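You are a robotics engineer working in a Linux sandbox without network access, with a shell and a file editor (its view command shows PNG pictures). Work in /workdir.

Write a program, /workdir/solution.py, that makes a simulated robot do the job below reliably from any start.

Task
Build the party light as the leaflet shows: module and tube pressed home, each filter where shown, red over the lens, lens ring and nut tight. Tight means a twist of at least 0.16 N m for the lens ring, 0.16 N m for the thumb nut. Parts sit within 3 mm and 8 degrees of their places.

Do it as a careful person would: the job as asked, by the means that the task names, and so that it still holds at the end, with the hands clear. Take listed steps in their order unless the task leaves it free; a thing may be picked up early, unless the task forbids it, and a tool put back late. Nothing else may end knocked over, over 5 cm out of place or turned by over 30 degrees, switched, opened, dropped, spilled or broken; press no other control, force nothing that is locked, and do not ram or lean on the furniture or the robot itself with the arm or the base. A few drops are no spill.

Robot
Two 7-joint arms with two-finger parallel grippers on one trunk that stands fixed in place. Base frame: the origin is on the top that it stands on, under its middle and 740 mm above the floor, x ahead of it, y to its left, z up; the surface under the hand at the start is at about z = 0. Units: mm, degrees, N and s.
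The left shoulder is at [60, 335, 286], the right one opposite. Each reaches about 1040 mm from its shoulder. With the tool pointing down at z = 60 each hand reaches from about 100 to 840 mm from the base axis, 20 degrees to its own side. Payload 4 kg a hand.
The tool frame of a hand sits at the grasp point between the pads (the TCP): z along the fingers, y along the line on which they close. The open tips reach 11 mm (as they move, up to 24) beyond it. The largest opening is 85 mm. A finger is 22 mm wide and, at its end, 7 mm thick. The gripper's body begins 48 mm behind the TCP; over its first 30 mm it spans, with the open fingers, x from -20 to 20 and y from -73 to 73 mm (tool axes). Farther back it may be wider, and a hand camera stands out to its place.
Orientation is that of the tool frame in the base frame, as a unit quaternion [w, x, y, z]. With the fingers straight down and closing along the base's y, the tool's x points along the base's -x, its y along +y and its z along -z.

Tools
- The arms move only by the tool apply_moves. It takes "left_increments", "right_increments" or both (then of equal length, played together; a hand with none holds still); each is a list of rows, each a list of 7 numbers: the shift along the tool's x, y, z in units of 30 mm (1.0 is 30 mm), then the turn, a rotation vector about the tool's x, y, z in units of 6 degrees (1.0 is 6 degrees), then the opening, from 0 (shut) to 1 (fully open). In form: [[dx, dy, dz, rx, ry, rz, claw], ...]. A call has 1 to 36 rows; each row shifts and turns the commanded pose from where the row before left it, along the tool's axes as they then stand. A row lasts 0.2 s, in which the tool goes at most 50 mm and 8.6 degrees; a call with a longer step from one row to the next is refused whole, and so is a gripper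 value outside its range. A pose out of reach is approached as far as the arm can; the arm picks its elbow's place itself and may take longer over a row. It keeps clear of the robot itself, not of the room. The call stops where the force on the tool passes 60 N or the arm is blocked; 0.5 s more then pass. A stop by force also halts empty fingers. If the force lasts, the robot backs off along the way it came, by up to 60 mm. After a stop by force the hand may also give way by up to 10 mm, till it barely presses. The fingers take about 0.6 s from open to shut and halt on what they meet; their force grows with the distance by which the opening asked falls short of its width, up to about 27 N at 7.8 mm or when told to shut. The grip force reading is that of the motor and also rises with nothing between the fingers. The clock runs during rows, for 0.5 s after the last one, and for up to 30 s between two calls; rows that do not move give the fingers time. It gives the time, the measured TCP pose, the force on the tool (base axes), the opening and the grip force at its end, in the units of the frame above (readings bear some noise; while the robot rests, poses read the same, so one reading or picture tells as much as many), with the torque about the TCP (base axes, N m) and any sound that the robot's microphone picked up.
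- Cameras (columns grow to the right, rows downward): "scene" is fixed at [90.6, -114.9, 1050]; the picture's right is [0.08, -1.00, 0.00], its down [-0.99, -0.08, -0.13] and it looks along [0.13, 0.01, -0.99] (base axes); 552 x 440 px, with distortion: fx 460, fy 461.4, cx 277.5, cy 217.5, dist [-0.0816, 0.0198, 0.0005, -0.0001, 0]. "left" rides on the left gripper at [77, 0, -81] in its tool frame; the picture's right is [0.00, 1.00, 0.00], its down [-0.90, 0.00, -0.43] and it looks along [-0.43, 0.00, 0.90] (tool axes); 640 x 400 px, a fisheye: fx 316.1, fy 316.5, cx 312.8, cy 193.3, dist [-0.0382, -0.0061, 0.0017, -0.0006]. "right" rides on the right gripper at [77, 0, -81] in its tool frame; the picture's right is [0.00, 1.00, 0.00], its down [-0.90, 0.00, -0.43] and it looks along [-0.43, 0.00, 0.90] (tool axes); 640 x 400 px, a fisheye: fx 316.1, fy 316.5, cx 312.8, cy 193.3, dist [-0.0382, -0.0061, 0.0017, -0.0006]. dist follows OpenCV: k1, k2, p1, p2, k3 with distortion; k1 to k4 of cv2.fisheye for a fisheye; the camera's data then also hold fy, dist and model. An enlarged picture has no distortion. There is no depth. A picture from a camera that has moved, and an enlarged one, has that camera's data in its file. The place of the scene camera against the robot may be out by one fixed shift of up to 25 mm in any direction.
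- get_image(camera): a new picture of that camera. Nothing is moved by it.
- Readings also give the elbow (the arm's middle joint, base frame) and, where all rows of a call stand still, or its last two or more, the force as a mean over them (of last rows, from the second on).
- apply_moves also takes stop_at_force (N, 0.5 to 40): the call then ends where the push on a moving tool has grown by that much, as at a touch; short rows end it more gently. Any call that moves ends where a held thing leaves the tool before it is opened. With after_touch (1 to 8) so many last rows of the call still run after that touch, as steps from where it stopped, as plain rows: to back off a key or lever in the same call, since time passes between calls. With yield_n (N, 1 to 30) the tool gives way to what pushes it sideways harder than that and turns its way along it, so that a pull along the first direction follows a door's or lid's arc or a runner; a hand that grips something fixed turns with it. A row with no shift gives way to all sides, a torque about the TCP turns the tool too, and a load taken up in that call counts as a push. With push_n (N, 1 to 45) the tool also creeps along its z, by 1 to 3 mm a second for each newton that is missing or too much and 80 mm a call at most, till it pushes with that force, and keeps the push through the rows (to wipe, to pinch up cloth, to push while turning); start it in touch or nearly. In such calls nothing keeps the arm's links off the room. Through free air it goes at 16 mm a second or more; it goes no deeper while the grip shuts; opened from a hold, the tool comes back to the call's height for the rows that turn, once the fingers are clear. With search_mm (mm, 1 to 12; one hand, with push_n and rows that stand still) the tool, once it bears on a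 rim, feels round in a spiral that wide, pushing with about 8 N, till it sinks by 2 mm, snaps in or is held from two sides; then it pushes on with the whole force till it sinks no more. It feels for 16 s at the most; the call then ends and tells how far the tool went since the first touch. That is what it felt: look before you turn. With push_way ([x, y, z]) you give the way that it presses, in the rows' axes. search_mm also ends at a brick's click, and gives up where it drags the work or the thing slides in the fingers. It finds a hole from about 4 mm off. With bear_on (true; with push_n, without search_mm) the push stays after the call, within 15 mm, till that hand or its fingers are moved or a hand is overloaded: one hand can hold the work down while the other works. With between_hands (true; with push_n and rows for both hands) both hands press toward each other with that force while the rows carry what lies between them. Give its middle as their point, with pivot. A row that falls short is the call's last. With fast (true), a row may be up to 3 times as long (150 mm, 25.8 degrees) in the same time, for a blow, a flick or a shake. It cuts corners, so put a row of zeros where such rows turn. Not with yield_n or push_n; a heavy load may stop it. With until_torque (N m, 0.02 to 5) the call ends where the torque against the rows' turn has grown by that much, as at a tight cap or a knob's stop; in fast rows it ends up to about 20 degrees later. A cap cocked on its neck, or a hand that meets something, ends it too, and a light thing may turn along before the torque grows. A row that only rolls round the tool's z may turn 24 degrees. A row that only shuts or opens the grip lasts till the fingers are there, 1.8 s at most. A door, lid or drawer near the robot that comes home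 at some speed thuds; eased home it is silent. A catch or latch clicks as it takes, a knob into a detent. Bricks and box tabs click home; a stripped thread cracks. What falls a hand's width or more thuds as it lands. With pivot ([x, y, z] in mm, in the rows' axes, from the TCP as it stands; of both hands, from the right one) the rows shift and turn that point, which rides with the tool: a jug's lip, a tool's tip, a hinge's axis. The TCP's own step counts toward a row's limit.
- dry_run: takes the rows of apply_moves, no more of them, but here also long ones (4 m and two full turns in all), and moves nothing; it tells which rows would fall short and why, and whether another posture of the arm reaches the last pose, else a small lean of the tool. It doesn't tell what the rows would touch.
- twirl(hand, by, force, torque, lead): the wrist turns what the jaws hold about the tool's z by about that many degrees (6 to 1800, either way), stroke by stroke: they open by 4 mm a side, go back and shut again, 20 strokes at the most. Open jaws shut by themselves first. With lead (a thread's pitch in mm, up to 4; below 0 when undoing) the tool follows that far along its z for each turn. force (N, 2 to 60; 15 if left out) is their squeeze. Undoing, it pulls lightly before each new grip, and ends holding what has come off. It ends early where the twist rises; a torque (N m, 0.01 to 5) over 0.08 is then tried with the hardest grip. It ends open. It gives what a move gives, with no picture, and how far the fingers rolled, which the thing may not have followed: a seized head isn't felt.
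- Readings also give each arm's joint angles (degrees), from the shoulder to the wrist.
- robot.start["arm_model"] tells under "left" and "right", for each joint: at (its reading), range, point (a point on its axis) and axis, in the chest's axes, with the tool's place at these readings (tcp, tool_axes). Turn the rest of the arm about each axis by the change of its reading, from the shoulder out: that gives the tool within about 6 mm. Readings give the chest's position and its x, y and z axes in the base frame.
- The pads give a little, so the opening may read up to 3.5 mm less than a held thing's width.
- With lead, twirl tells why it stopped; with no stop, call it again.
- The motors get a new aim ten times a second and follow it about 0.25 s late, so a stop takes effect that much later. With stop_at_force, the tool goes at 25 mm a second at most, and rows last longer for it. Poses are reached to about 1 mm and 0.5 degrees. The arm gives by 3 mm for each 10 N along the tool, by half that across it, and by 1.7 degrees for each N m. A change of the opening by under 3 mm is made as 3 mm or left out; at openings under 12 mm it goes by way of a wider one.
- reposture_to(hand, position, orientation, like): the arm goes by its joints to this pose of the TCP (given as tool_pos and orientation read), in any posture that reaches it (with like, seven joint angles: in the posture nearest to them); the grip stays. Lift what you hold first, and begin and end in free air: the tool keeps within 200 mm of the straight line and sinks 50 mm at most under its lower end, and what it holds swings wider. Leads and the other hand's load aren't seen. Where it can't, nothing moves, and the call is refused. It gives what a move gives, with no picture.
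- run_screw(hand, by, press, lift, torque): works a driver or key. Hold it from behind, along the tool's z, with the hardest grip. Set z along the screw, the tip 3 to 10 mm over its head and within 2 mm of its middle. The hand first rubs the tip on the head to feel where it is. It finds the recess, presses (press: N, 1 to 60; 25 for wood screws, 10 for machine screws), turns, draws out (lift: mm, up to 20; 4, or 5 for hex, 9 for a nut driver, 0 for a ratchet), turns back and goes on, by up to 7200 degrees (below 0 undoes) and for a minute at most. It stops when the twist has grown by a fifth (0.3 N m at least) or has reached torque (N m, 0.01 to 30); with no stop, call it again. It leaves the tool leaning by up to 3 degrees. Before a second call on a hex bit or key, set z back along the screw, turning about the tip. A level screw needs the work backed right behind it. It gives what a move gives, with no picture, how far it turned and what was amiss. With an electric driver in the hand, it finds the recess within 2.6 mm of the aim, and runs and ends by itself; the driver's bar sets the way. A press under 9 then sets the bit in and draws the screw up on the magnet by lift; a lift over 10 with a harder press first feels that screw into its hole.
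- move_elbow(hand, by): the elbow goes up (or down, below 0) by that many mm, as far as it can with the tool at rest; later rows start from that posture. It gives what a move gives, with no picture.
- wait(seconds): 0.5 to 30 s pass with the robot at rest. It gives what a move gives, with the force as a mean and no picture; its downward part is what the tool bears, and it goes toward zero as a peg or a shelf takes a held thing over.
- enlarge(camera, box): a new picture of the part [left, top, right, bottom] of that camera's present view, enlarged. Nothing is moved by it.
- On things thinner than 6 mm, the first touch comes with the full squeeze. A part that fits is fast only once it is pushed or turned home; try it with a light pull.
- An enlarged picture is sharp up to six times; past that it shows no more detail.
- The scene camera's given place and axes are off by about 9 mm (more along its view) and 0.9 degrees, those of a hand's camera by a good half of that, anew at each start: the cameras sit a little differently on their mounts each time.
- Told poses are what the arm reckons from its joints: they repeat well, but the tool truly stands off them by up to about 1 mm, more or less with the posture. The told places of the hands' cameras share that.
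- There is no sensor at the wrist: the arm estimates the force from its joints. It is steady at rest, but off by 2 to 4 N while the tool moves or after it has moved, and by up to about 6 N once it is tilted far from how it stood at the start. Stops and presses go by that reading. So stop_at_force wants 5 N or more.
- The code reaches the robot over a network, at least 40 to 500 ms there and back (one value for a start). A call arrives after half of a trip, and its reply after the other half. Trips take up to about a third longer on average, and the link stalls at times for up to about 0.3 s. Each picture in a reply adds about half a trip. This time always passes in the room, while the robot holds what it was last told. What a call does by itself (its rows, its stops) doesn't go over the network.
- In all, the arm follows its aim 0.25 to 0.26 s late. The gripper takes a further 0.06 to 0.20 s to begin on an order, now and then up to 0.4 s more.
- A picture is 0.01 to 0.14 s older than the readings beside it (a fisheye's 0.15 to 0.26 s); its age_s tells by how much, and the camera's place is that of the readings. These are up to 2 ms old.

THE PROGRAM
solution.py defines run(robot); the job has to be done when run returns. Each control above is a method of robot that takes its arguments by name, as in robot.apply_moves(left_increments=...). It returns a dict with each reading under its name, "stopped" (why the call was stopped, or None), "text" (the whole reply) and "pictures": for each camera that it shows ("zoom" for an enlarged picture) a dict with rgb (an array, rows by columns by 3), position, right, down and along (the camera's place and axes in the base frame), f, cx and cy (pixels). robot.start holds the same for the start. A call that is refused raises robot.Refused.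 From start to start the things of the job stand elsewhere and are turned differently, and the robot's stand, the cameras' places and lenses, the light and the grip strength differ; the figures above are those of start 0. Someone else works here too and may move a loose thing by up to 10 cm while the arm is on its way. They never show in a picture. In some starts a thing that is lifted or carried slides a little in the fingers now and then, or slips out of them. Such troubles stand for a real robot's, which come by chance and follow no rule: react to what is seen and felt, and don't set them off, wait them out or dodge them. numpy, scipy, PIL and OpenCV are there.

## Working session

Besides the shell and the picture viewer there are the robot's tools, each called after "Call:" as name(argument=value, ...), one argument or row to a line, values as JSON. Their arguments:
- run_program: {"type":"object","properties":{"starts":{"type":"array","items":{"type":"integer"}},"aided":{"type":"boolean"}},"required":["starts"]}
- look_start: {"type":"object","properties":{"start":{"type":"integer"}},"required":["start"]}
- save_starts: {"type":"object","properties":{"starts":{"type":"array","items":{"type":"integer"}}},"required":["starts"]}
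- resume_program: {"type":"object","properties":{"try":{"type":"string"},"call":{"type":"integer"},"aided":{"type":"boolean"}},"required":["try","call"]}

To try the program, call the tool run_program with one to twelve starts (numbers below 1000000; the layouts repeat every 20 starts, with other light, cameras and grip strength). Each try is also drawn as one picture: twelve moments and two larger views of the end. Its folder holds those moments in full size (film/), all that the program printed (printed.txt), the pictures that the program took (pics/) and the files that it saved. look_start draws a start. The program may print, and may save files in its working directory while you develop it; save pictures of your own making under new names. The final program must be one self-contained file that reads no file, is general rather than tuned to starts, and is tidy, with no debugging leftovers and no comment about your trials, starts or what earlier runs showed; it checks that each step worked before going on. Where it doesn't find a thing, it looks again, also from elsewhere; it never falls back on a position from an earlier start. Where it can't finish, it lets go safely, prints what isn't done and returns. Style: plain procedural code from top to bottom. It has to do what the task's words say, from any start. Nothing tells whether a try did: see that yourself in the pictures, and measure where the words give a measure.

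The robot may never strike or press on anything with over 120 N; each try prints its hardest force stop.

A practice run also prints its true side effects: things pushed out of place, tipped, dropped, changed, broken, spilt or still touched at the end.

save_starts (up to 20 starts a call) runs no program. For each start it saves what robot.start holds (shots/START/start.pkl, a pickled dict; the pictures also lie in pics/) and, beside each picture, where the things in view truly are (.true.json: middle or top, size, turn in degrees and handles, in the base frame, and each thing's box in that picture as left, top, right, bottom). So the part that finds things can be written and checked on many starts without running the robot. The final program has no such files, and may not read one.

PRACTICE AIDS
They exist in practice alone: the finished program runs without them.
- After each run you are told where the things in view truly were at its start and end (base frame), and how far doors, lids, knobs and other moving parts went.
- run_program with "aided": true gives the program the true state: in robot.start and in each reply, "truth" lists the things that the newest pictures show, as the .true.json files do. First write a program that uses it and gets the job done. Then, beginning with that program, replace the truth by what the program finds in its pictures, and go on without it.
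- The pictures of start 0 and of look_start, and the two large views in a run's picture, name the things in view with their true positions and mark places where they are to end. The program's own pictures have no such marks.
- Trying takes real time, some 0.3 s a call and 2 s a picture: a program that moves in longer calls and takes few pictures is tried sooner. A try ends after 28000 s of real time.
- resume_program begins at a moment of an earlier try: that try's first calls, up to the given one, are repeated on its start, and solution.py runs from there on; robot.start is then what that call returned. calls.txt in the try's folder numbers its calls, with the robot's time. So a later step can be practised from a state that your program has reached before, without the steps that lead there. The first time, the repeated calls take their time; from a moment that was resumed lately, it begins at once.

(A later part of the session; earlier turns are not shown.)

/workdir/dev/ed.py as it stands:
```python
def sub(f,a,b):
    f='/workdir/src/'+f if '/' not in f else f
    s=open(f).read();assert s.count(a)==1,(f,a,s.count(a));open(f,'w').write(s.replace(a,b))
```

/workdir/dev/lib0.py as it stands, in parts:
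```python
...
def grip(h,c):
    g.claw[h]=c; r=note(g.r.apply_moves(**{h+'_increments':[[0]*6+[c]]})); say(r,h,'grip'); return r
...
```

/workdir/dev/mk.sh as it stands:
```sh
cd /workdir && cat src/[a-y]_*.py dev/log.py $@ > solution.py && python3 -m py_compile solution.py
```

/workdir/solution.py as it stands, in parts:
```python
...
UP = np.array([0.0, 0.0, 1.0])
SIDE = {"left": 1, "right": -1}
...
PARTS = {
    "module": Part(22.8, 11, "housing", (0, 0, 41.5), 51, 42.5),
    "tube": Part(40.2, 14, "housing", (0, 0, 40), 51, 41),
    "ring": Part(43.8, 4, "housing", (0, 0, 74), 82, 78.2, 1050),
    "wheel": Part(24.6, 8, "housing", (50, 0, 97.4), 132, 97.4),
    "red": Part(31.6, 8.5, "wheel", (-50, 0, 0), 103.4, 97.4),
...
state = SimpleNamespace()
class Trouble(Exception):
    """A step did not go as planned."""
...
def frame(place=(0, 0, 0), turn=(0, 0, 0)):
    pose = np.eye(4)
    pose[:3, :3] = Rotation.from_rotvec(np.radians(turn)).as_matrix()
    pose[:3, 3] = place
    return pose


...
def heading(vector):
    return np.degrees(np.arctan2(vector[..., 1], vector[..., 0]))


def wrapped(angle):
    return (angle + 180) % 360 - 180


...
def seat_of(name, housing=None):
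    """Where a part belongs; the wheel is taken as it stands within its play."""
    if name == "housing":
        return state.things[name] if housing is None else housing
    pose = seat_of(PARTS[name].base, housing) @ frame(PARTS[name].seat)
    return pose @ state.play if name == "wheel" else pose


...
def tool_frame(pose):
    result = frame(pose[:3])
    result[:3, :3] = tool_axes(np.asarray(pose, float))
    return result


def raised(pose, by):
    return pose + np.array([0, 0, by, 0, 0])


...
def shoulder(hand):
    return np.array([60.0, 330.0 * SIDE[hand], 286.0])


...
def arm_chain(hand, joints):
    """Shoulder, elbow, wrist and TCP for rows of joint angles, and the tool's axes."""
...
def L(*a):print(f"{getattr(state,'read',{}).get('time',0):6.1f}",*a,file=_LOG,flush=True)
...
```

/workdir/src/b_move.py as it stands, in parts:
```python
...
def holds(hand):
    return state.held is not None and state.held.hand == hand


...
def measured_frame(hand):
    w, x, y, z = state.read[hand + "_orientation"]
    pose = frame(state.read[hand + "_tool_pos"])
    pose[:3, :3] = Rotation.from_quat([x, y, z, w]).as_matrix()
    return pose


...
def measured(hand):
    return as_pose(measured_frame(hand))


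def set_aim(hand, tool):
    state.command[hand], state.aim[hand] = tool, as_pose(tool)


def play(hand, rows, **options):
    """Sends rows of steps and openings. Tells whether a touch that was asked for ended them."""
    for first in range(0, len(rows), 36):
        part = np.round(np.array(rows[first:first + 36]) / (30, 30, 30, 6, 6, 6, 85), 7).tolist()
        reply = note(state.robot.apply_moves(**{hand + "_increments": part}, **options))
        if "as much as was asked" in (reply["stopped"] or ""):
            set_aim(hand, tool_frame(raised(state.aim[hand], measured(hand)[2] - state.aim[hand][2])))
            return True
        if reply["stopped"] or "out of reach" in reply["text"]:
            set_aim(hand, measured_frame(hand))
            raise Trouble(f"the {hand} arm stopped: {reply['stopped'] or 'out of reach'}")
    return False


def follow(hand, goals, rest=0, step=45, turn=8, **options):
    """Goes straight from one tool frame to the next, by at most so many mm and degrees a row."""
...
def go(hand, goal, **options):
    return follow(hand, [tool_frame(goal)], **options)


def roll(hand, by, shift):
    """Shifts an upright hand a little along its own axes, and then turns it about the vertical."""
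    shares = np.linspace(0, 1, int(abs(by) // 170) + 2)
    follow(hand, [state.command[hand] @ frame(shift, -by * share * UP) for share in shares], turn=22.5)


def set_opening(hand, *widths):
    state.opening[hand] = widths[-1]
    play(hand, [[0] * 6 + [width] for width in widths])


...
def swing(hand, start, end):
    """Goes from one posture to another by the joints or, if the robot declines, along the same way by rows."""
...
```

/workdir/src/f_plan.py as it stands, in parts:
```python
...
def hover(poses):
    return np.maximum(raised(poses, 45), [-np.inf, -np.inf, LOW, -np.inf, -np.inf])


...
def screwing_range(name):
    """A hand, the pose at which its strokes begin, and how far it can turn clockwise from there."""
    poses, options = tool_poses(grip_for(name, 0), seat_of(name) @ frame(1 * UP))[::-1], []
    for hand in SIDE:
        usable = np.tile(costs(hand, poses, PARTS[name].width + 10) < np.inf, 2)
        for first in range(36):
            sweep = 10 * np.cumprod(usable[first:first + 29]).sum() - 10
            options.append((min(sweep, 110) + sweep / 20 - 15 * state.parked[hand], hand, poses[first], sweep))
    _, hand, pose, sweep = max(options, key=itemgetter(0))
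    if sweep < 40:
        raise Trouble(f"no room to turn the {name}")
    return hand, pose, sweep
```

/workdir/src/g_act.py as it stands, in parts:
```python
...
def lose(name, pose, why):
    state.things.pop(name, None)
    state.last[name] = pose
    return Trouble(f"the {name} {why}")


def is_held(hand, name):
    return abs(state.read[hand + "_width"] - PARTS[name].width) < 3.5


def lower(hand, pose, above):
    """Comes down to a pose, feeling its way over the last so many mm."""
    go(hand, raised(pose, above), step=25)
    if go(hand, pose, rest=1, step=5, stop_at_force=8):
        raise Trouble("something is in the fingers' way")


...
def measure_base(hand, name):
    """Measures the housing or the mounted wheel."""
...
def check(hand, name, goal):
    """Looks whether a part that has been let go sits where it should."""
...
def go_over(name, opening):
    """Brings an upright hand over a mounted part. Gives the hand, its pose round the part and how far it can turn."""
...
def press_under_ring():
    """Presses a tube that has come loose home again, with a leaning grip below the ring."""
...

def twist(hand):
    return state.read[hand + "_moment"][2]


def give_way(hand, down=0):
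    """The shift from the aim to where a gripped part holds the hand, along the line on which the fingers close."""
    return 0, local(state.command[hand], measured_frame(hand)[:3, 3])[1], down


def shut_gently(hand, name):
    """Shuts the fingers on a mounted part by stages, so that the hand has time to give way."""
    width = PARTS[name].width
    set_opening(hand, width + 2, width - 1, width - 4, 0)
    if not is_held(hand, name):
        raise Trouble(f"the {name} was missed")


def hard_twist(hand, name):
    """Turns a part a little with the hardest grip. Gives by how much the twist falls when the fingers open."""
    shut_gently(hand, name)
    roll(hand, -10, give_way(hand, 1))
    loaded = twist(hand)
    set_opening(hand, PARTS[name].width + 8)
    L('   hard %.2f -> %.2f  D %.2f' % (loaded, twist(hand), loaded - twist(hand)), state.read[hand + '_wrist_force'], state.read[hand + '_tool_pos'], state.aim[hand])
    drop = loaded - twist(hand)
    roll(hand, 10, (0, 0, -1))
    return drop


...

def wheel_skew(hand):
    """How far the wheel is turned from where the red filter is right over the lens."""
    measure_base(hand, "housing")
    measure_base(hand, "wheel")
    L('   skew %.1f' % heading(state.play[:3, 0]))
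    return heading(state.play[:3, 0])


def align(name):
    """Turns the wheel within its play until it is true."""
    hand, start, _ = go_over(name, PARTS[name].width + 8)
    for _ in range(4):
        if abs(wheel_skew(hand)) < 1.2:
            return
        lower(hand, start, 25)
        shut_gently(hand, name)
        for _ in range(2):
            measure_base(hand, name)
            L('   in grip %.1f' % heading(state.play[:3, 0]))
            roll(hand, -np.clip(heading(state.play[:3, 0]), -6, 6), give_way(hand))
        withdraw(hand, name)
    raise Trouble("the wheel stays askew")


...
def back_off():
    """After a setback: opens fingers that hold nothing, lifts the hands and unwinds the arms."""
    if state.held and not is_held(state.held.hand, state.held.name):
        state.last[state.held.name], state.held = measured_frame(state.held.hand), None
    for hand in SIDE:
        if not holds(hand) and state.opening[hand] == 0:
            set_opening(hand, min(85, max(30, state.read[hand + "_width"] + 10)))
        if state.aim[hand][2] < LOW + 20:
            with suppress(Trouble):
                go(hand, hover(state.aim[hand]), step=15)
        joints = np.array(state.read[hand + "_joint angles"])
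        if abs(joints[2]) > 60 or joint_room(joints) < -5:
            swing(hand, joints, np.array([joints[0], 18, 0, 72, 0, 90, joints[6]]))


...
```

```bash
cd /workdir; tail -42 runs/038_start9/log.txt | cut -c1-200; grep -h "  check \(ring\|nut\)" runs/038_*/log.txt runs/037_*/log.txt
```

```text
1037.8   fit 80 housing [230.2  20.8   0. ] moved [-2.9 -4.1  0. ] [ 0.   0.  -0.1] q 0.48
1037.8   fit 80 housing [226.6  23.1   0. ] moved [-4.   1.6  0. ] [0.  0.  0.3] q 0.44
1037.8   fit 80 housing [232.5  19.4   0. ] moved [-7.2 -0.7  0. ] [0.  0.  0.9] q 0.65
1037.8   fit 83 housing [246.   -1.9   0. ] moved [1.5 0.6 0. ] [ 0.   0.  -0.2] q 0.43
1037.8 travel left [280.2  54.8 334.  -51.3  25. ]
1078.0 scan left
1078.0   fit 85 housing [230.8  26.5   0. ] moved [-3.4  7.2  0. ] [ 0.   0.  -0.6] q 0.66
1078.0   fit 85 housing [229.7  20.7   0. ] moved [ 0.5 -0.1  0. ] [ 0.   0.  -0.2] q 0.61
1078.0   fit 85 housing [234.9  15.    0. ] moved [ 4.3 -6.4  0. ] [ 0.   0.  -0.7] q 0.41
1078.0   fit 85 housing [232.2  19.9   0. ] moved [-3.5 -4.3  0. ] [0.  0.  0.4] q 0.71
1078.0   fit 85 housing [212.7  21.7   0. ] moved [-8.7 -0.3  0. ] [ 0.   0.  -0.3] q 0.42
1078.0   fit 85 housing [219.1  23.2   0. ] moved [-0.9  1.4  0. ] [0.  0.  0.1] q 0.46
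1078.0   fit 85 housing [240.7   5.7   0. ] moved [-6.7 -4.2  0. ] [ 0.   0.  -0.1] q 0.57
1078.0   fit 85 housing [231.5   8.1   0. ] moved [-6.  -4.1  0. ] [0.  0.  1.1] q 0.58
1078.0   fit 85 housing [183.1   2.4   0. ] moved [-3.5 -9.8  0. ] [0.  0.  0.7] q 0.47
1078.0 tighten nut
1091.1 travel left [217.9 -28.7 195.2  92.1   0. ]
1101.7 measure_base left wheel
1101.7   truth wheel ([220.0, -28.0, 109.0], -15.0, 0, [97.0, 121.0])
1101.7   fit 86 wheel [219.5 -27.5  97.4] moved [1.6 1.2 0. ] [0.  0.  2.5] q 0.83
1107.6    light [219.8, -27.8, 150.1] [219.5 -27.5 150.2  94.6   0. ] [0.6, -0.7, 1.1] 28.8 16.2
1114.3    stroke 3080 -0.01 D 0.18 [ 0.  -0.1 -2. ]
1123.3    hard 0.12 -> -0.27  D 0.39 [0.5, -0.2, 0.6] [219.4, -28.3, 149.6] [219.5 -27.6 149.2  84.6   0. ]
1129.3    hard 0.30 -> -0.20  D 0.50 [1.3, 0.8, 0.7] [219.2, -27.8, 148.9] [219.3 -27.6 149.2  84.6   0. ]
1135.1    hard 0.16 -> -0.25  D 0.41 [-0.1, -0.6, 1.0] [220.0, -27.7, 148.9] [219.4 -27.6 149.2  84.6   0. ]
1140.6    hard 0.25 -> -0.14  D 0.39 [-0.3, 0.2, 0.8] [219.4, -28.0, 148.9] [219.3 -27.6 149.2  84.6   0. ]
1143.7 measure_base left wheel
1143.7   truth wheel ([220.0, -28.0, 109.0], -15.0, 0, [97.0, 121.0])
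1143.7   fit 87 wheel [219.4 -27.9  97.4] moved [-0.1 -0.4  0. ] [0. 0. 0.] q 0.84
1143.7 check left nut
1143.7   truth nut ([220.0, -28.0, 129.0], 56.0, 0, [121.0, 137.0])
1143.7    check nut [-0.4  0.1  1.1] q 0.97
1143.7 back_off
1147.2    REFUSED reposture_to it found no way there; nothing moved
1151.0    ! ["left hand out of reach, approached as far as the arm can: row 12 (row 12: the arm would meet the robot's body;"]
1151.0 back_off TROUBLE the left arm stopped: out of reach
1151.0 back_off
1151.0 park left
1151.0 park TROUBLE no place to park the left arm
1151.0 back_off
1151.0 park left
1151.0 park TROUBLE no place to park the left arm
 263.8    check ring [-0.2 -0.2 -0.8] q 0.93
 492.2    check ring [0.1 0.3 0.3] q 0.99
 778.5    check nut [0.  0.1 1.1] q 0.98
 363.4    check ring [-0.3  0.1 -0.4] q 0.94
 365.5    check ring [0.1 0.3 0. ] q 0.98
 471.2    check ring [0.1 1.3 0.1] q 0.93
 766.8    check nut [0.1 0.  1.1] q 0.94
 991.7    check nut [-0.3 -0.1  0.7] q 0.98
 321.1    check ring [-0.6  0.2 -0. ] q 0.96
 335.2    check ring [ 0.2  0.3 -0.7] q 0.93
 281.4    check ring [ 0.3  0.  -0.9] q 0.97
 569.9    check ring [ 0.4 -0.2  0.3] q 0.98
 868.8    check nut [-0.1  0.3  0.1] q 0.96
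1182.4    check nut [-0.6 -0.   0.9] q 0.98
 242.7    check ring [-0.2  0.   0.7] q 0.96
 272.6    check ring [-0.1 -0.  -0.7] q 0.97
 218.3    check ring [-0.6  0.2 -0.4] q 0.93
 444.0    check ring [ 0.2 -0.4  1.2] q 0.97
 785.3    check nut [0.3 0.4 0.7] q 0.98
 928.2    check nut [-0.  -0.4  1. ] q 0.96
 316.0    check ring [-0.2  0.4 -0.4] q 0.99
 561.9    check ring [ 0.6 -0.2  0.4] q 0.96
 841.5    check nut [-0.7  0.6  2.3] q 0.97
1143.7    check nut [-0.4  0.1  1.1] q 0.97
```

```bash
cd /workdir; for s in 10 12 16 4 7 2 11; do echo == $s; cat runs/038_start$s/printed.txt | cut -c1-200|head -14; done
```

```text
== 10
Setback: the tube has come loose
Setback: cannot reach the loose tube
Setback: cannot reach the loose tube
Setback: cannot reach the loose tube
Setback: cannot reach the loose tube
Setback: cannot reach the loose tube
Setback: cannot reach the loose tube
ABORT ['module', 'tube']
== 12
Setback: the tube has come loose
Setback: the tube has come loose
Setback: the tube has come loose
Setback: the tube has come loose
Setback: the tube has come loose
Setback: the tube has come loose
Setback: the tube has come loose
ABORT ['module', 'tube']
== 16
Setback: the right arm stopped: stopped (right hand): the held thing left the tool; the commanded pose is now the measured one
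Setback: the tube has come loose
Setback: the tube has come loose
Setback: the tube does not snap in
Setback: the tube has come loose
Setback: the tube has come loose
Setback: the tube does not snap in
Setback: the tube does not snap in
ABORT ['module', 'tube']
== 4
Setback: the tube has come loose
Setback: the tube has come loose
Setback: the tube has come loose
Setback: the tube has come loose
Setback: the tube has come loose
Setback: the tube has come loose
Setback: the tube has come loose
ABORT ['module', 'tube']
== 7
Setback: the tube has come loose
Setback: the tube has come loose
Setback: the left arm stopped: stopped in row 8 (left hand): the held thing left the tool; the commanded pose is now the measured one
Setback: the nut was missed
done ['module', 'tube', 'ring', 'wheel', 'red', 'yellow', 'blue', 'green', 'nut']
== 2
Setback: the tube has come loose
Setback: the tube has come loose
Setback: the tube has come loose
Setback: the tube has come loose
Setback: the wheel was missed
Setback: the housing is not where it was
Setback: the housing is not where it was
done ['module', 'tube', 'ring', 'wheel', 'red', 'yellow', 'blue', 'green', 'nut']
== 11
Setback: the housing is not where it was
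done ['module', 'tube', 'ring', 'wheel', 'red', 'yellow', 'blue', 'green', 'nut']
```

```bash
cd /workdir; grep -n "STEP\|travel\|REFUSED\|TROUBLE" runs/038_start9/log.txt | tail -22 | cut -c1-200; tail -12 runs/038_start9/calls.txt; ls runs/038_start9/film
```

```text
287: 691.6 travel left [ 182.9 -205.3  102.     0.     0. ]
290: 704.7 travel left [221.8 -77.  190.  -96.6  -0.1]
303: 726.1 STEP mount green call 347
306: 729.0 travel left [395.3  33.8 102.    0.    0. ]
309: 743.8 travel left [177.4 -21.  190.  173.   -0.1]
322: 767.6 STEP align wheel call 367
324: 770.1 travel left [227.5 -27.1 190.   93.5   0. ]
335: 786.4 STEP mount nut call 373
338: 790.6 travel right [248.6 206.3  97.8   0.    0. ]
340: 790.6 travel left [ 60. 630. 350.  90.   0.]
343: 821.2 travel right [227.  -27.3 199.9  83.7   0. ]
356: 841.5 STEP tighten nut call 397
358: 843.4 travel right [228.2 -26.9 195.2 223.5   0. ]
390:1010.1 measure_base TROUBLE the housing is not where it was
394:1018.0 travel left [217.1  50.8 334.  -60.6  25. ]
396:1018.0 travel right [  60. -630.  350.  -90.    0.]
403:1037.8 travel left [280.2  54.8 334.  -51.3  25. ]
415:1091.1 travel left [217.9 -28.7 195.2  92.1   0. ]
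432:1147.2    REFUSED reposture_to it found no way there; nothing moved
434:1151.0 back_off TROUBLE the left arm stopped: out of reach
437:1151.0 park TROUBLE no place to park the left arm
440:1151.0 park TROUBLE no place to park the left arm
504 1133.9 s apply_moves
505 1135.1 s apply_moves
506 1136.4 s apply_moves
507 1138.2 s apply_moves
508 1139.4 s apply_moves
509 1140.6 s apply_moves
510 1141.9 s apply_moves
511 1143.7 s apply_moves
512 1144.1 s enlarge
513 1145.2 s enlarge
514 1147.2 s apply_moves
515 1151.0 s apply_moves
00_0s.png
01_44s.png
02_89s.png
03_135s.png
04_195s.png
05_273s.png
06_377s.png
07_526s.png
08_726s.png
09_851s.png
10_999s.png
11_1151s.png
```

View /workdir/runs/038_start9/film.png

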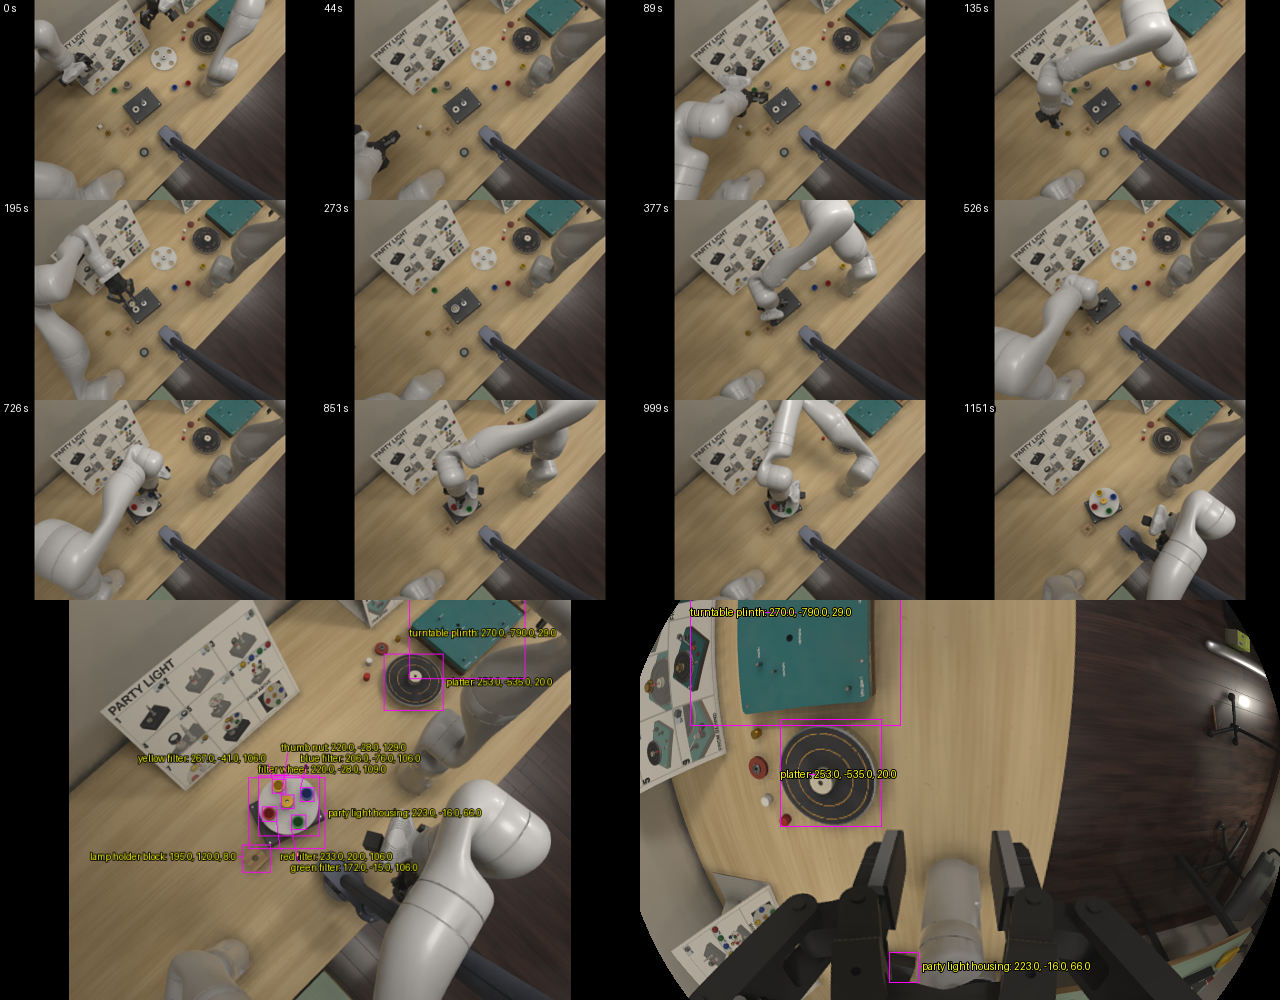

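```bash
cd /workdir; cp -r src old/src_038; cat > /tmp/e.py <<'EOF'
exec(open('/workdir/dev/ed.py').read())
sub('b_move.py','''    """Sends rows of steps and openings. Tells whether a touch that was asked for ended them."""''','''    """Sends rows of steps and openings. Tells whether the touch or twist that was asked for ended them."""''')
sub('b_move.py','''        if "as much as was asked" in (reply["stopped"] or ""):
            set_aim(hand, tool_frame(raised(state.aim[hand], measured(hand)[2] - state.aim[hand][2])))
            return True
        if reply["stopped"] or "out of reach" in reply["text"]:
            set_aim(hand, measured_frame(hand))
            raise Trouble(f"the {hand} arm stopped: {reply['stopped'] or 'out of reach'}")
''','''        why = reply["stopped"] or "out of reach" * ("out of reach" in reply["text"])
        if "as much as was asked" in why:
            set_aim(hand, tool_frame(raised(state.aim[hand], measured(hand)[2] - state.aim[hand][2])))
            return True
        if why:
            set_aim(hand, measured_frame(hand))
            if "until_torque" in options and re.search("torque grew|left the tool", why):
                return "torque grew" in why
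            raise Trouble(f"the {hand} arm stopped: {why}")
''')
sub('b_move.py','''def roll(hand, by, shift):
    """Shifts an upright hand a little along its own axes, and then turns it about the vertical."""
    shares = np.linspace(0, 1, int(abs(by) // 170) + 2)
    follow(hand, [state.command[hand] @ frame(shift, -by * share * UP) for share in shares], turn=22.5)
''','''def roll(hand, by, shift, **options):
    """Shifts an upright hand a little along its own axes, and then turns it about the vertical."""
    return follow(hand, [state.command[hand] @ frame(shift, -angle * UP) for angle in (0, by)], **options)
''')
s=open('/workdir/src/g_act.py').read()
a=s.index('def twist(hand):');b=s.index('def give_way')
s=s[:a]+s[b:]
a=s.index('def hard_twist');b=s.index('def wheel_skew')
s=s[:a]+'''def stroke(hand, name, start, sweep, torque):
    """Turns a gripped part slowly, lets go and turns back. Gives after how many degrees it stood that torque."""
    if not is_held(hand, name):
        raise lose("housing", seat_of("housing"), "is not where it was")
    L('   grip', state.read[hand + '_tool_pos'], state.aim[hand], state.read[hand + '_wrist_force'], state.read[hand + '_width'], state.read[hand + '_gripper_force'])
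    stood = roll(hand, -sweep, give_way(hand, 2), turn=5, until_torque=torque)
    went, back = wrapped(start[3] - state.aim[hand][3]), give_way(hand, state.aim[hand][2] - start[2])
    L('   stroke', state.turned, 'of', sweep, 'at', torque, 'went %.0f' % went, stood, state.read[hand + '_wrist_force'])
    set_opening(hand, PARTS[name].width + 8)
    roll(hand, went, back, turn=22.5)
    state.turned += went
    if name == "ring" and not state.fast:
        raise Trouble("the tube has come loose")
    return went if stood else np.inf


def pull_tight(hand, name, start):
    """Twists a part with the hardest grip. Tells whether it then stands more than the twist that is asked for."""
    for torque in (0.28, 0.28, 0.2):
        shut_gently(hand, name)
        went = stroke(hand, name, start, 30, torque)
    return went < 10


def tighten(name):
    """Runs a part down its thread with a light grip, which cannot lever the tube out, and then pulls it tight."""
    if name == "ring" and not state.fast:
        press_under_ring()
    spec = PARTS[name]
    hand, start, sweep = go_over(name, spec.width + 8)
    lower(hand, start, 25)
    while state.turned < spec.thread + 900:
        set_opening(hand, spec.width + 1, spec.width - 2.5)
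        seated = stroke(hand, name, start, sweep, 0.14) < np.inf
        if (seated or state.turned > spec.thread) and pull_tight(hand, name, start):
            go(hand, hover(state.aim[hand]), rest=2, step=15)
            measure_base(hand, spec.base)
            return check(hand, name, seat_of(name))
    raise Trouble(f"the {name} does not get tight")


'''+s[b:]
open('/workdir/src/g_act.py','w').write(s)
sub('g_act.py','''        if not holds(hand) and state.opening[hand] == 0:
            set_opening(hand, min(85, max(30, state.read[hand + "_width"] + 10)))
''','''        if not holds(hand) and not state.parked[hand]:
            set_opening(hand, np.clip(state.read[hand + "_width"] + 8, 30, 85))
''')
sub('g_act.py','''            swing(hand, joints, np.array([joints[0], 18, 0, 72, 0, 90, joints[6]]))''','''            outward = -SIDE[hand] * heading(state.aim[hand][:3] - shoulder(hand))
            swing(hand, joints, np.array([outward, 18, 0, 72, 0, 90, 0]))''')
sub('g_act.py','''roll(hand, -np.clip(heading(state.play[:3, 0]), -6, 6), give_way(hand))''','''roll(hand, -np.clip(heading(state.play[:3, 0]), -6, 6), give_way(hand))''')
sub('f_plan.py','usable[first:first + 29]','usable[first:first + 18]')
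EOF
python3 /tmp/e.py; sh dev/mk.sh; python3 - <<'EOF'
import sys; sys.path.insert(0,'/workdir')
import os; os.chdir('/tmp')
from solution import *
for hand in SIDE:
    for out in (-90,0,90):
        j=np.array([[out,18,0,72,0,90,0.]]);print(hand,out,arm_chain(hand,j)[0][0,3])
EOF
```

```text
left -90 [ 60.  774.4 376.7]
left 0 [504.4 330.  376.7]
left 90 [  60.  -114.4  376.7]
right -90 [  60.  -774.4  376.7]
right 0 [ 504.4 -330.   376.7]
right 90 [ 60.  114.4 376.7]
```

Call:
run_program(
  starts=[0,4,16,10,12,5,15,11,29,22],
  aided=true,
)

```text
start 0: the program ran to its end; ended at 1214 s after 585 calls; force stops 0; side effects: none; picture: runs/044_start0/film.png
truly, at the start (base frame, mm): party light housing middle [391.0, 34.0, 66.0], turned 23.0 degrees; filter wheel middle [290.0, -392.0, 12.0], turned -15.0 degrees; red filter middle [177.0, -236.0, 9.0], turned 15.0 degrees; green filter middle [378.0, -256.0, 9.0], turned 138.0 degrees; blue filter middle [243.0, -230.0, 9.0], turned -136.0 degrees; yellow filter middle [203.0, -60.0, 9.0], turned 16.0 degrees; led module middle [142.0, 150.0, 12.0], turned 93.0 degrees; lens tube middle [282.0, -141.0, 21.0], turned -79.0 degrees; lens ring middle [276.0, 205.0, 8.0], turned 2.0 degrees; thumb nut middle [321.0, 270.0, 8.0], turned -73.0 degrees; leaflet middle [611.0, -153.0, 133.0], turned -90.0 degrees; pitch knob middle [405.0, -500.0, 9.0], turned -90.0 degrees; volume knob middle [435.0, -540.0, 9.0], turned -90.0 degrees; lamp holder block middle [245.0, 70.0, 8.0], turned -90.0 degrees; idler wheel middle [440.0, -600.0, 8.0], turned -90.0 degrees; platter middle [303.0, -585.0, 20.0], turned -90.0 degrees
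truly, at the end (base frame, mm): party light housing middle [391.0, 34.0, 66.0], turned 23.0 degrees; filter wheel middle [402.0, 39.0, 109.0], turned -158.0 degrees; red filter middle [356.0, 20.0, 106.0], turned -143.0 degrees; green filter middle [421.0, -8.0, 106.0], turned 37.0 degrees; blue filter middle [448.0, 57.0, 106.0], turned -113.0 degrees; yellow filter middle [383.0, 85.0, 106.0], turned 118.0 degrees; led module middle [356.0, 20.0, 55.0], turned 133.0 degrees; lens tube middle [356.0, 20.0, 61.0], turned 152.0 degrees; lens ring middle [356.0, 20.0, 82.0], turned 12.0 degrees; thumb nut middle [402.0, 39.0, 129.0], turned 127.0 degrees; platter middle [303.0, -585.0, 20.0], turned -90.0 degrees
Setback: the green was missed
done ['module', 'tube', 'ring', 'wheel', 'red', 'yellow', 'blue', 'green', 'nut']

start 4: the program ran to its end; ended at 955 s after 505 calls; force stops 0; side effects: none; picture: runs/044_start4/film.png
truly, at the start (base frame, mm): party light housing middle [238.0, 9.0, 66.0], turned -153.0 degrees; filter wheel middle [410.0, -170.0, 12.0], turned -89.0 degrees; red filter middle [393.0, -294.0, 9.0], turned 122.0 degrees; green filter middle [268.0, 336.0, 9.0], turned 112.0 degrees; blue filter middle [92.0, -184.0, 9.0], turned 167.0 degrees; yellow filter middle [209.0, -225.0, 9.0], turned -99.0 degrees; led module middle [271.0, 245.0, 12.0], turned -84.0 degrees; lens tube middle [332.0, 253.0, 21.0], turned 7.0 degrees; lens ring middle [426.0, 31.0, 8.0], turned -78.0 degrees; thumb nut middle [454.0, -45.0, 8.0], turned -26.0 degrees; leaflet middle [604.0, 63.0, 133.0], turned -88.0 degrees; pitch knob middle [405.0, -400.0, 9.0], turned -90.0 degrees; lamp holder block middle [245.0, 170.0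, 8.0], turned -90.0 degrees; volume knob middle [435.0, -440.0, 9.0], turned -90.0 degrees; idler wheel middle [440.0, -500.0, 8.0], turned -90.0 degrees; platter middle [303.0, -485.0, 20.0], turned -90.0 degrees
truly, at the end (base frame, mm): party light housing middle [239.0, 9.0, 66.0], turned -153.0 degrees; filter wheel middle [228.0, 3.0, 109.0], turned -63.0 degrees; red filter middle [272.0, 26.0, 106.0], turned 149.0 degrees; green filter middle [206.0, 48.0, 106.0], turned -171.0 degrees; blue filter middle [184.0, -19.0, 106.0], turned 15.0 degrees; yellow filter middle [250.0, -42.0, 106.0], turned -162.0 degrees; led module middle [272.0, 26.0, 55.0], turned -12.0 degrees; lens tube middle [272.0, 26.0, 61.0], turned -178.0 degrees; lens ring middle [272.0, 26.0, 82.0], turned 129.0 degrees; thumb nut middle [228.0, 3.0, 129.0], turned -21.0 degrees; turntable plinth middle [320.0, -740.0, 29.0], turned -90.0 degrees; platter middle [303.0, -485.0, 20.0], turned -90.0 degrees
done ['module', 'tube', 'ring', 'wheel', 'red', 'yellow', 'blue', 'green', 'nut']

start 16: the program ran to its end; ended at 1053 s after 547 calls; force stops 0; side effects: none; picture: runs/044_start16/film.png
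truly, at the start (base frame, mm): party light housing middle [376.0, -527.0, 66.0], turned 0.0 degrees; filter wheel middle [531.0, -329.0, 12.0], turned 151.0 degrees; red filter middle [234.0, -155.0, 9.0], turned 36.0 degrees; green filter middle [322.0, -113.0, 9.0], turned 93.0 degrees; blue filter middle [621.0, -498.0, 9.0], turned -157.0 degrees; yellow filter middle [573.0, -560.0, 9.0], turned 32.0 degrees; led module middle [239.0, -53.0, 12.0], turned 49.0 degrees; lens tube middle [341.0, -250.0, 21.0], turned 156.0 degrees; lens ring middle [74.0, -128.0, 8.0], turned -89.0 degrees; thumb nut middle [276.0, -225.0, 8.0], turned 20.0 degrees; leaflet middle [558.0, -50.0, 133.0], turned -45.0 degrees; lamp holder block middle [194.0, -202.0, 8.0], turned -45.0 degrees
truly, at the end (base frame, mm): party light housing middle [376.0, -527.0, 66.0], turned 0.0 degrees; filter wheel middle [388.0, -527.0, 109.0], turned 91.0 degrees; red filter middle [338.0, -527.0, 106.0], turned -33.0 degrees; green filter middle [389.0, -577.0, 106.0], turned 9.0 degrees; blue filter middle [438.0, -526.0, 106.0], turned -157.0 degrees; yellow filter middle [388.0, -477.0, 106.0], turned 122.0 degrees; led module middle [338.0, -527.0, 56.0], turned 75.0 degrees; lens tube middle [338.0, -528.0, 61.0], turned -50.0 degrees; lens ring middle [338.0, -528.0, 82.0], turned -94.0 degrees; thumb nut middle [388.0, -527.0, 129.0], turned 42.0 degrees; leaflet middle [558.0, -50.0, 133.0], turned -45.0 degrees
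done ['module', 'tube', 'ring', 'wheel', 'red', 'yellow', 'blue', 'green', 'nut']

start 10: the program ran to its end; ended at 740 s after 367 calls; force stops 0; side effects: none; picture: runs/044_start10/film.png
truly, at the start (base frame, mm): party light housing middle [234.0, -196.0, 66.0], turned 74.0 degrees; filter wheel middle [327.0, -432.0, 12.0], turned -97.0 degrees; red filter middle [188.0, -428.0, 9.0], turned -114.0 degrees; green filter middle [395.0, 147.0, 9.0], turned -136.0 degrees; blue filter middle [87.0, -188.0, 9.0], turned -170.0 degrees; yellow filter middle [4.0, -449.0, 9.0], turned -58.0 degrees; led module middle [108.0, 80.0, 12.0], turned 93.0 degrees; lens tube middle [229.0, 168.0, 21.0], turned 152.0 degrees; lens ring middle [404.0, -14.0, 8.0], turned -132.0 degrees; thumb nut middle [281.0, -47.0, 8.0], turned 95.0 degrees; leaflet middle [565.0, -104.0, 133.0], turned -90.0 degrees; volume knob middle [385.0, -590.0, 9.0], turned -90.0 degrees; pitch knob middle [355.0, -550.0, 9.0], turned -90.0 degrees; idler wheel middle [390.0, -650.0, 8.0], turned -90.0 degrees; motor pulley middle [380.0, -710.0, 8.0], turned -90.0 degrees; platter middle [253.0, -635.0, 20.0], turned -90.0 degrees
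truly, at the end (base frame, mm): party light housing middle [234.0, -196.0, 66.0], turned 74.0 degrees; filter wheel middle [237.0, -185.0, 109.0], turned 74.0 degrees; red filter middle [188.0, -428.0, 9.0], turned -114.0 degrees; green filter middle [395.0, 147.0, 9.0], turned -136.0 degrees; blue filter middle [87.0, -188.0, 9.0], turned -170.0 degrees; yellow filter middle [4.0, -449.0, 9.0], turned -58.0 degrees; led module middle [223.0, -233.0, 55.0], turned -48.0 degrees; lens tube middle [223.0, -233.0, 61.0], turned 76.0 degrees; lens ring middle [223.0, -233.0, 82.0], turned -68.0 degrees; thumb nut middle [281.0, -47.0, 8.0], turned 95.0 degrees; platter middle [253.0, -635.0, 20.0], turned -90.0 degrees
Setback: the module does not go in
Setback: no clear way for the left arm
Setback: no clear way for the left arm
Setback: no clear way for the left arm
Setback: no clear way for the left arm
Setback: no clear way for the left arm
Setback: no clear way for the left arm
Setback: no clear way for the left arm
ABORT ['module', 'tube', 'ring', 'wheel']

start 12: the program ran to its end; ended at 1238 s after 551 calls; force stops 0; side effects: none; picture: runs/044_start12/film.png
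truly, at the start (base frame, mm): party light housing middle [197.0, 79.0, 66.0], turned -90.0 degrees; filter wheel middle [218.0, -214.0, 12.0], turned -98.0 degrees; red filter middle [43.0, -108.0, 9.0], turned -180.0 degrees; green filter middle [91.0, 43.0, 9.0], turned 179.0 degrees; blue filter middle [76.0, -56.0, 9.0], turned 71.0 degrees; yellow filter middle [144.0, -57.0, 9.0], turned 12.0 degrees; led module middle [337.0, 250.0, 12.0], turned -52.0 degrees; lens tube middle [315.0, -65.0, 21.0], turned 150.0 degrees; lens ring middle [317.0, 76.0, 8.0], turned 91.0 degrees; thumb nut middle [244.0, 257.0, 8.0], turned 47.0 degrees; leaflet middle [514.0, 56.0, 133.0], turned -89.0 degrees; pitch knob middle [305.0, -350.0, 9.0], turned -90.0 degrees; volume knob middle [335.0, -390.0, 9.0], turned -90.0 degrees
truly, at the end (base frame, mm): party light housing middle [197.0, 79.0, 66.0], turned -90.0 degrees; filter wheel middle [197.0, 67.0, 109.0], turned 180.0 degrees; red filter middle [197.0, 118.0, 106.0], turned 101.0 degrees; green filter middle [147.0, 67.0, 106.0], turned -1.0 degrees; blue filter middle [197.0, 17.0, 106.0], turned 61.0 degrees; yellow filter middle [247.0, 67.0, 106.0], turned 81.0 degrees; lens tube middle [197.0, 117.0, 61.0], turned 171.0 degrees; lens ring middle [197.0, 117.0, 82.0], turned -7.0 degrees; thumb nut middle [197.0, 67.0, 129.0], turned 134.0 degrees; turntable plinth middle [220.0, -690.0, 29.0], turned -90.0 degrees; platter middle [203.0, -435.0, 20.0], turned -90.0 degrees; arm rest middle [220.0, -890.0, 41.0], turned -90.0 degrees
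done ['module', 'tube', 'ring', 'wheel', 'red', 'yellow', 'blue', 'green', 'nut']

start 5: the program ran to its end; ended at 1171 s after 577 calls; force stops 0; side effects: none; picture: runs/044_start5/film.png
truly, at the start (base frame, mm): party light housing middle [324.0, 48.0, 66.0], turned -171.0 degrees; filter wheel middle [380.0, -226.0, 12.0], turned 14.0 degrees; red filter middle [125.0, -244.0, 9.0], turned 29.0 degrees; green filter middle [244.0, 264.0, 9.0], turned 111.0 degrees; blue filter middle [395.0, -93.0, 9.0], turned -6.0 degrees; yellow filter middle [161.0, -55.0, 9.0], turned 46.0 degrees; led module middle [521.0, 312.0, 12.0], turned -44.0 degrees; lens tube middle [465.0, 75.0, 21.0], turned 77.0 degrees; lens ring middle [347.0, 178.0, 8.0], turned -60.0 degrees; thumb nut middle [145.0, 225.0, 8.0], turned 88.0 degrees; leaflet middle [616.0, 19.0, 133.0], turned -90.0 degrees; lamp holder block middle [245.0, 170.0, 8.0], turned -90.0 degrees; pitch knob middle [405.0, -400.0, 9.0], turned -90.0 degrees; volume knob middle [435.0, -440.0, 9.0], turned -90.0 degrees
truly, at the end (base frame, mm): party light housing middle [324.0, 48.0, 66.0], turned -171.0 degrees; filter wheel middle [313.0, 46.0, 109.0], turned 9.0 degrees; red filter middle [362.0, 54.0, 106.0], turned 29.0 degrees; green filter middle [305.0, 95.0, 106.0], turned -152.0 degrees; blue filter middle [264.0, 38.0, 106.0], turned -177.0 degrees; yellow filter middle [320.0, -3.0, 106.0], turned -35.0 degrees; led module middle [362.0, 54.0, 55.0], turned -58.0 degrees; lens tube middle [362.0, 54.0, 61.0], turned 87.0 degrees; lens ring middle [362.0, 54.0, 82.0], turned 55.0 degrees; thumb nut middle [312.0, 46.0, 129.0], turned 99.0 degrees; turntable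 plinth middle [320.0, -740.0, 29.0], turned -90.0 degrees; platter middle [303.0, -485.0, 20.0], turned -90.0 degrees
Setback: cannot see how the tube is held
Setback: cannot see how the tube is held
Setback: the tube has moved
done ['module', 'tube', 'ring', 'wheel', 'red', 'yellow', 'blue', 'green', 'nut']

start 15: the program ran to its end; ended at 1203 s after 606 calls; force stops 0; side effects: none; picture: runs/044_start15/film.png
truly, at the start (base frame, mm): party light housing middle [245.0, -80.0, 66.0], turned -90.0 degrees; filter wheel middle [353.0, -322.0, 12.0], turned -89.0 degrees; red filter middle [113.0, -194.0, 9.0], turned -113.0 degrees; green filter middle [300.0, 108.0, 9.0], turned -63.0 degrees; blue filter middle [393.0, -96.0, 9.0], turned -137.0 degrees; yellow filter middle [205.0, -304.0, 9.0], turned -9.0 degrees; led module middle [145.0, -132.0, 12.0], turned 86.0 degrees; lens tube middle [175.0, 150.0, 21.0], turned -62.0 degrees; lens ring middle [309.0, 242.0, 8.0], turned -20.0 degrees; thumb nut middle [349.0, 5.0, 8.0], turned 18.0 degrees; leaflet middle [551.0, 29.0, 133.0], turned -87.0 degrees; lamp holder block middle [195.0, 70.0, 8.0], turned -90.0 degrees; pitch knob middle [355.0, -500.0, 9.0], turned -90.0 degrees; volume knob middle [385.0, -540.0, 9.0], turned -90.0 degrees
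truly, at the end (base frame, mm): party light housing middle [245.0, -80.0, 66.0], turned -90.0 degrees; filter wheel middle [245.0, -92.0, 109.0], turned 0.0 degrees; red filter middle [245.0, -42.0, 106.0], turned -162.0 degrees; green filter middle [195.0, -92.0, 106.0], turned 117.0 degrees; blue filter middle [245.0, -142.0, 106.0], turned 102.0 degrees; yellow filter middle [295.0, -92.0, 106.0], turned -9.0 degrees; led module middle [245.0, -42.0, 55.0], turned 55.0 degrees; lens tube middle [245.0, -42.0, 61.0], turned -123.0 degrees; lens ring middle [245.0, -42.0, 82.0], turned -118.0 degrees; thumb nut middle [245.0, -92.0, 130.0], turned -162.0 degrees; platter middle [253.0, -585.0, 20.0], turned -90.0 degrees; turntable plinth middle [270.0, -840.0, 29.0], turned -90.0 degrees
done ['module', 'tube', 'ring', 'wheel', 'red', 'yellow', 'blue', 'green', 'nut']

start 11: the program ran to its end; ended at 1209 s after 608 calls; force stops 0; side effects: none; picture: runs/044_start11/film.png
truly, at the start (base frame, mm): party light housing middle [295.0, 120.0, 66.0], turned -90.0 degrees; filter wheel middle [379.0, -72.0, 12.0], turned -69.0 degrees; red filter middle [397.0, 91.0, 9.0], turned 10.0 degrees; green filter middle [129.0, 155.0, 9.0], turned -1.0 degrees; blue filter middle [239.0, -146.0, 9.0], turned -64.0 degrees; yellow filter middle [84.0, -88.0, 9.0], turned -149.0 degrees; led module middle [245.0, -5.0, 12.0], turned -153.0 degrees; lens tube middle [440.0, 448.0, 21.0], turned 151.0 degrees; lens ring middle [473.0, 162.0, 8.0], turned 96.0 degrees; thumb nut middle [111.0, 415.0, 8.0], turned -11.0 degrees; leaflet middle [618.0, 132.0, 133.0], turned -90.0 degrees; pitch knob middle [405.0, -300.0, 9.0], turned -90.0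 degrees; lamp holder block middle [245.0, 270.0, 8.0], turned -90.0 degrees; volume knob middle [435.0, -340.0, 9.0], turned -90.0 degrees
truly, at the end (base frame, mm): party light housing middle [295.0, 120.0, 66.0], turned -90.0 degrees; filter wheel middle [295.0, 108.0, 109.0], turned -90.0 degrees; red filter middle [295.0, 158.0, 106.0], turned -55.0 degrees; green filter middle [244.0, 109.0, 106.0], turned 148.0 degrees; blue filter middle [295.0, 58.0, 106.0], turned -154.0 degrees; yellow filter middle [345.0, 108.0, 106.0], turned -109.0 degrees; lens tube middle [295.0, 158.0, 61.0], turned -152.0 degrees; lens ring middle [295.0, 158.0, 82.0], turned 11.0 degrees; thumb nut middle [295.0, 108.0, 129.0], turned -6.0 degrees; turntable plinth middle [320.0, -640.0, 29.0], turned -90.0 degrees; handle stem middle [-222.0, 526.0, 17.0], turned 65.0 degrees
done ['module', 'tube', 'ring', 'wheel', 'red', 'yellow', 'blue', 'green', 'nut']

start 29: the program ran to its end; ended at 1343 s after 632 calls; force stops 0; side effects: none; picture: runs/044_start29/film.png
truly, at the start (base frame, mm): party light housing middle [230.0, -15.0, 66.0], turned -94.0 degrees; filter wheel middle [346.0, -285.0, 12.0], turned -81.0 degrees; red filter middle [150.0, -274.0, 9.0], turned 25.0 degrees; green filter middle [396.0, 34.0, 9.0], turned -62.0 degrees; blue filter middle [184.0, -205.0, 9.0], turned 103.0 degrees; yellow filter middle [161.0, -403.0, 9.0], turned -84.0 degrees; led module middle [304.0, 217.0, 12.0], turned 10.0 degrees; lens tube middle [364.0, -33.0, 21.0], turned -135.0 degrees; lens ring middle [54.0, 138.0, 8.0], turned 4.0 degrees; thumb nut middle [249.0, 207.0, 8.0], turned -17.0 degrees; leaflet middle [553.0, -73.0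, 133.0], turned -90.0 degrees; pitch knob middle [355.0, -450.0, 9.0], turned -90.0 degrees; volume knob middle [385.0, -490.0, 9.0], turned -90.0 degrees; lamp holder block middle [195.0, 120.0, 8.0], turned -90.0 degrees; idler wheel middle [390.0, -550.0, 8.0], turned -90.0 degrees; platter middle [253.0, -535.0, 20.0], turned -90.0 degrees
truly, at the end (base frame, mm): party light housing middle [230.0, -15.0, 66.0], turned -94.0 degrees; filter wheel middle [229.0, -27.0, 109.0], turned -95.0 degrees; red filter middle [232.0, 22.0, 106.0], turned 94.0 degrees; green filter middle [178.0, -23.0, 106.0], turned 117.0 degrees; blue filter middle [224.0, -78.0, 106.0], turned 7.0 degrees; yellow filter middle [279.0, -31.0, 106.0], turned 51.0 degrees; led module middle [233.0, 23.0, 55.0], turned -25.0 degrees; lens tube middle [233.0, 22.0, 61.0], turned 97.0 degrees; lens ring middle [233.0, 22.0, 82.0], turned 165.0 degrees; thumb nut middle [229.0, -27.0, 129.0], turned 65.0 degrees; platter middle [253.0, -535.0, 20.0], turned -90.0 degrees; turntable plinth middle [270.0, -790.0, 29.0], turned -90.0 degrees
Setback: the tube was missed
done ['module', 'tube', 'ring', 'wheel', 'red', 'yellow', 'blue', 'green', 'nut']

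start 22: the program ran to its end; ended at 1144 s after 578 calls; force stops 0; side effects: none; picture: runs/044_start22/film.png
truly, at the start (base frame, mm): party light housing middle [343.0, 38.0, 66.0], turned -17.0 degrees; filter wheel middle [419.0, -200.0, 12.0], turned 178.0 degrees; red filter middle [474.0, -89.0, 9.0], turned -119.0 degrees; green filter middle [364.0, 233.0, 9.0], turned -106.0 degrees; blue filter middle [150.0, -318.0, 9.0], turned -30.0 degrees; yellow filter middle [159.0, -139.0, 9.0], turned 6.0 degrees; led module middle [399.0, 298.0, 12.0], turned -87.0 degrees; lens tube middle [286.0, -92.0, 21.0], turned -71.0 degrees; lens ring middle [203.0, 88.0, 8.0], turned 78.0 degrees; thumb nut middle [210.0, -41.0, 8.0], turned -14.0 degrees; leaflet middle [609.0, 20.0, 133.0], turned -90.0 degrees; lamp holder block middle [245.0, 170.0, 8.0], turned -90.0 degrees; pitch knob middle [405.0, -400.0, 9.0], turned -90.0 degrees; volume knob middle [435.0, -440.0, 9.0], turned -90.0 degrees
truly, at the end (base frame, mm): party light housing middle [343.0, 38.0, 66.0], turned -17.0 degrees; filter wheel middle [354.0, 35.0, 109.0], turned -107.0 degrees; red filter middle [306.0, 50.0, 106.0], turned -6.0 degrees; green filter middle [339.0, -13.0, 106.0], turned 148.0 degrees; blue filter middle [402.0, 20.0, 106.0], turned -68.0 degrees; yellow filter middle [369.0, 83.0, 106.0], turned 79.0 degrees; lens tube middle [306.0, 50.0, 61.0], turned 159.0 degrees; lens ring middle [306.0, 50.0, 83.0], turned 7.0 degrees; thumb nut middle [354.0, 34.0, 129.0], turned -89.0 degrees; turntable plinth middle [320.0, -740.0, 29.0], turned -90.0 degrees; platter middle [303.0, -485.0, 20.0], turned -90.0 degrees
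Setback: the nut was missed
Setback: the nut is not home
done ['module', 'tube', 'ring', 'wheel', 'red', 'yellow', 'blue', 'green', 'nut']
```

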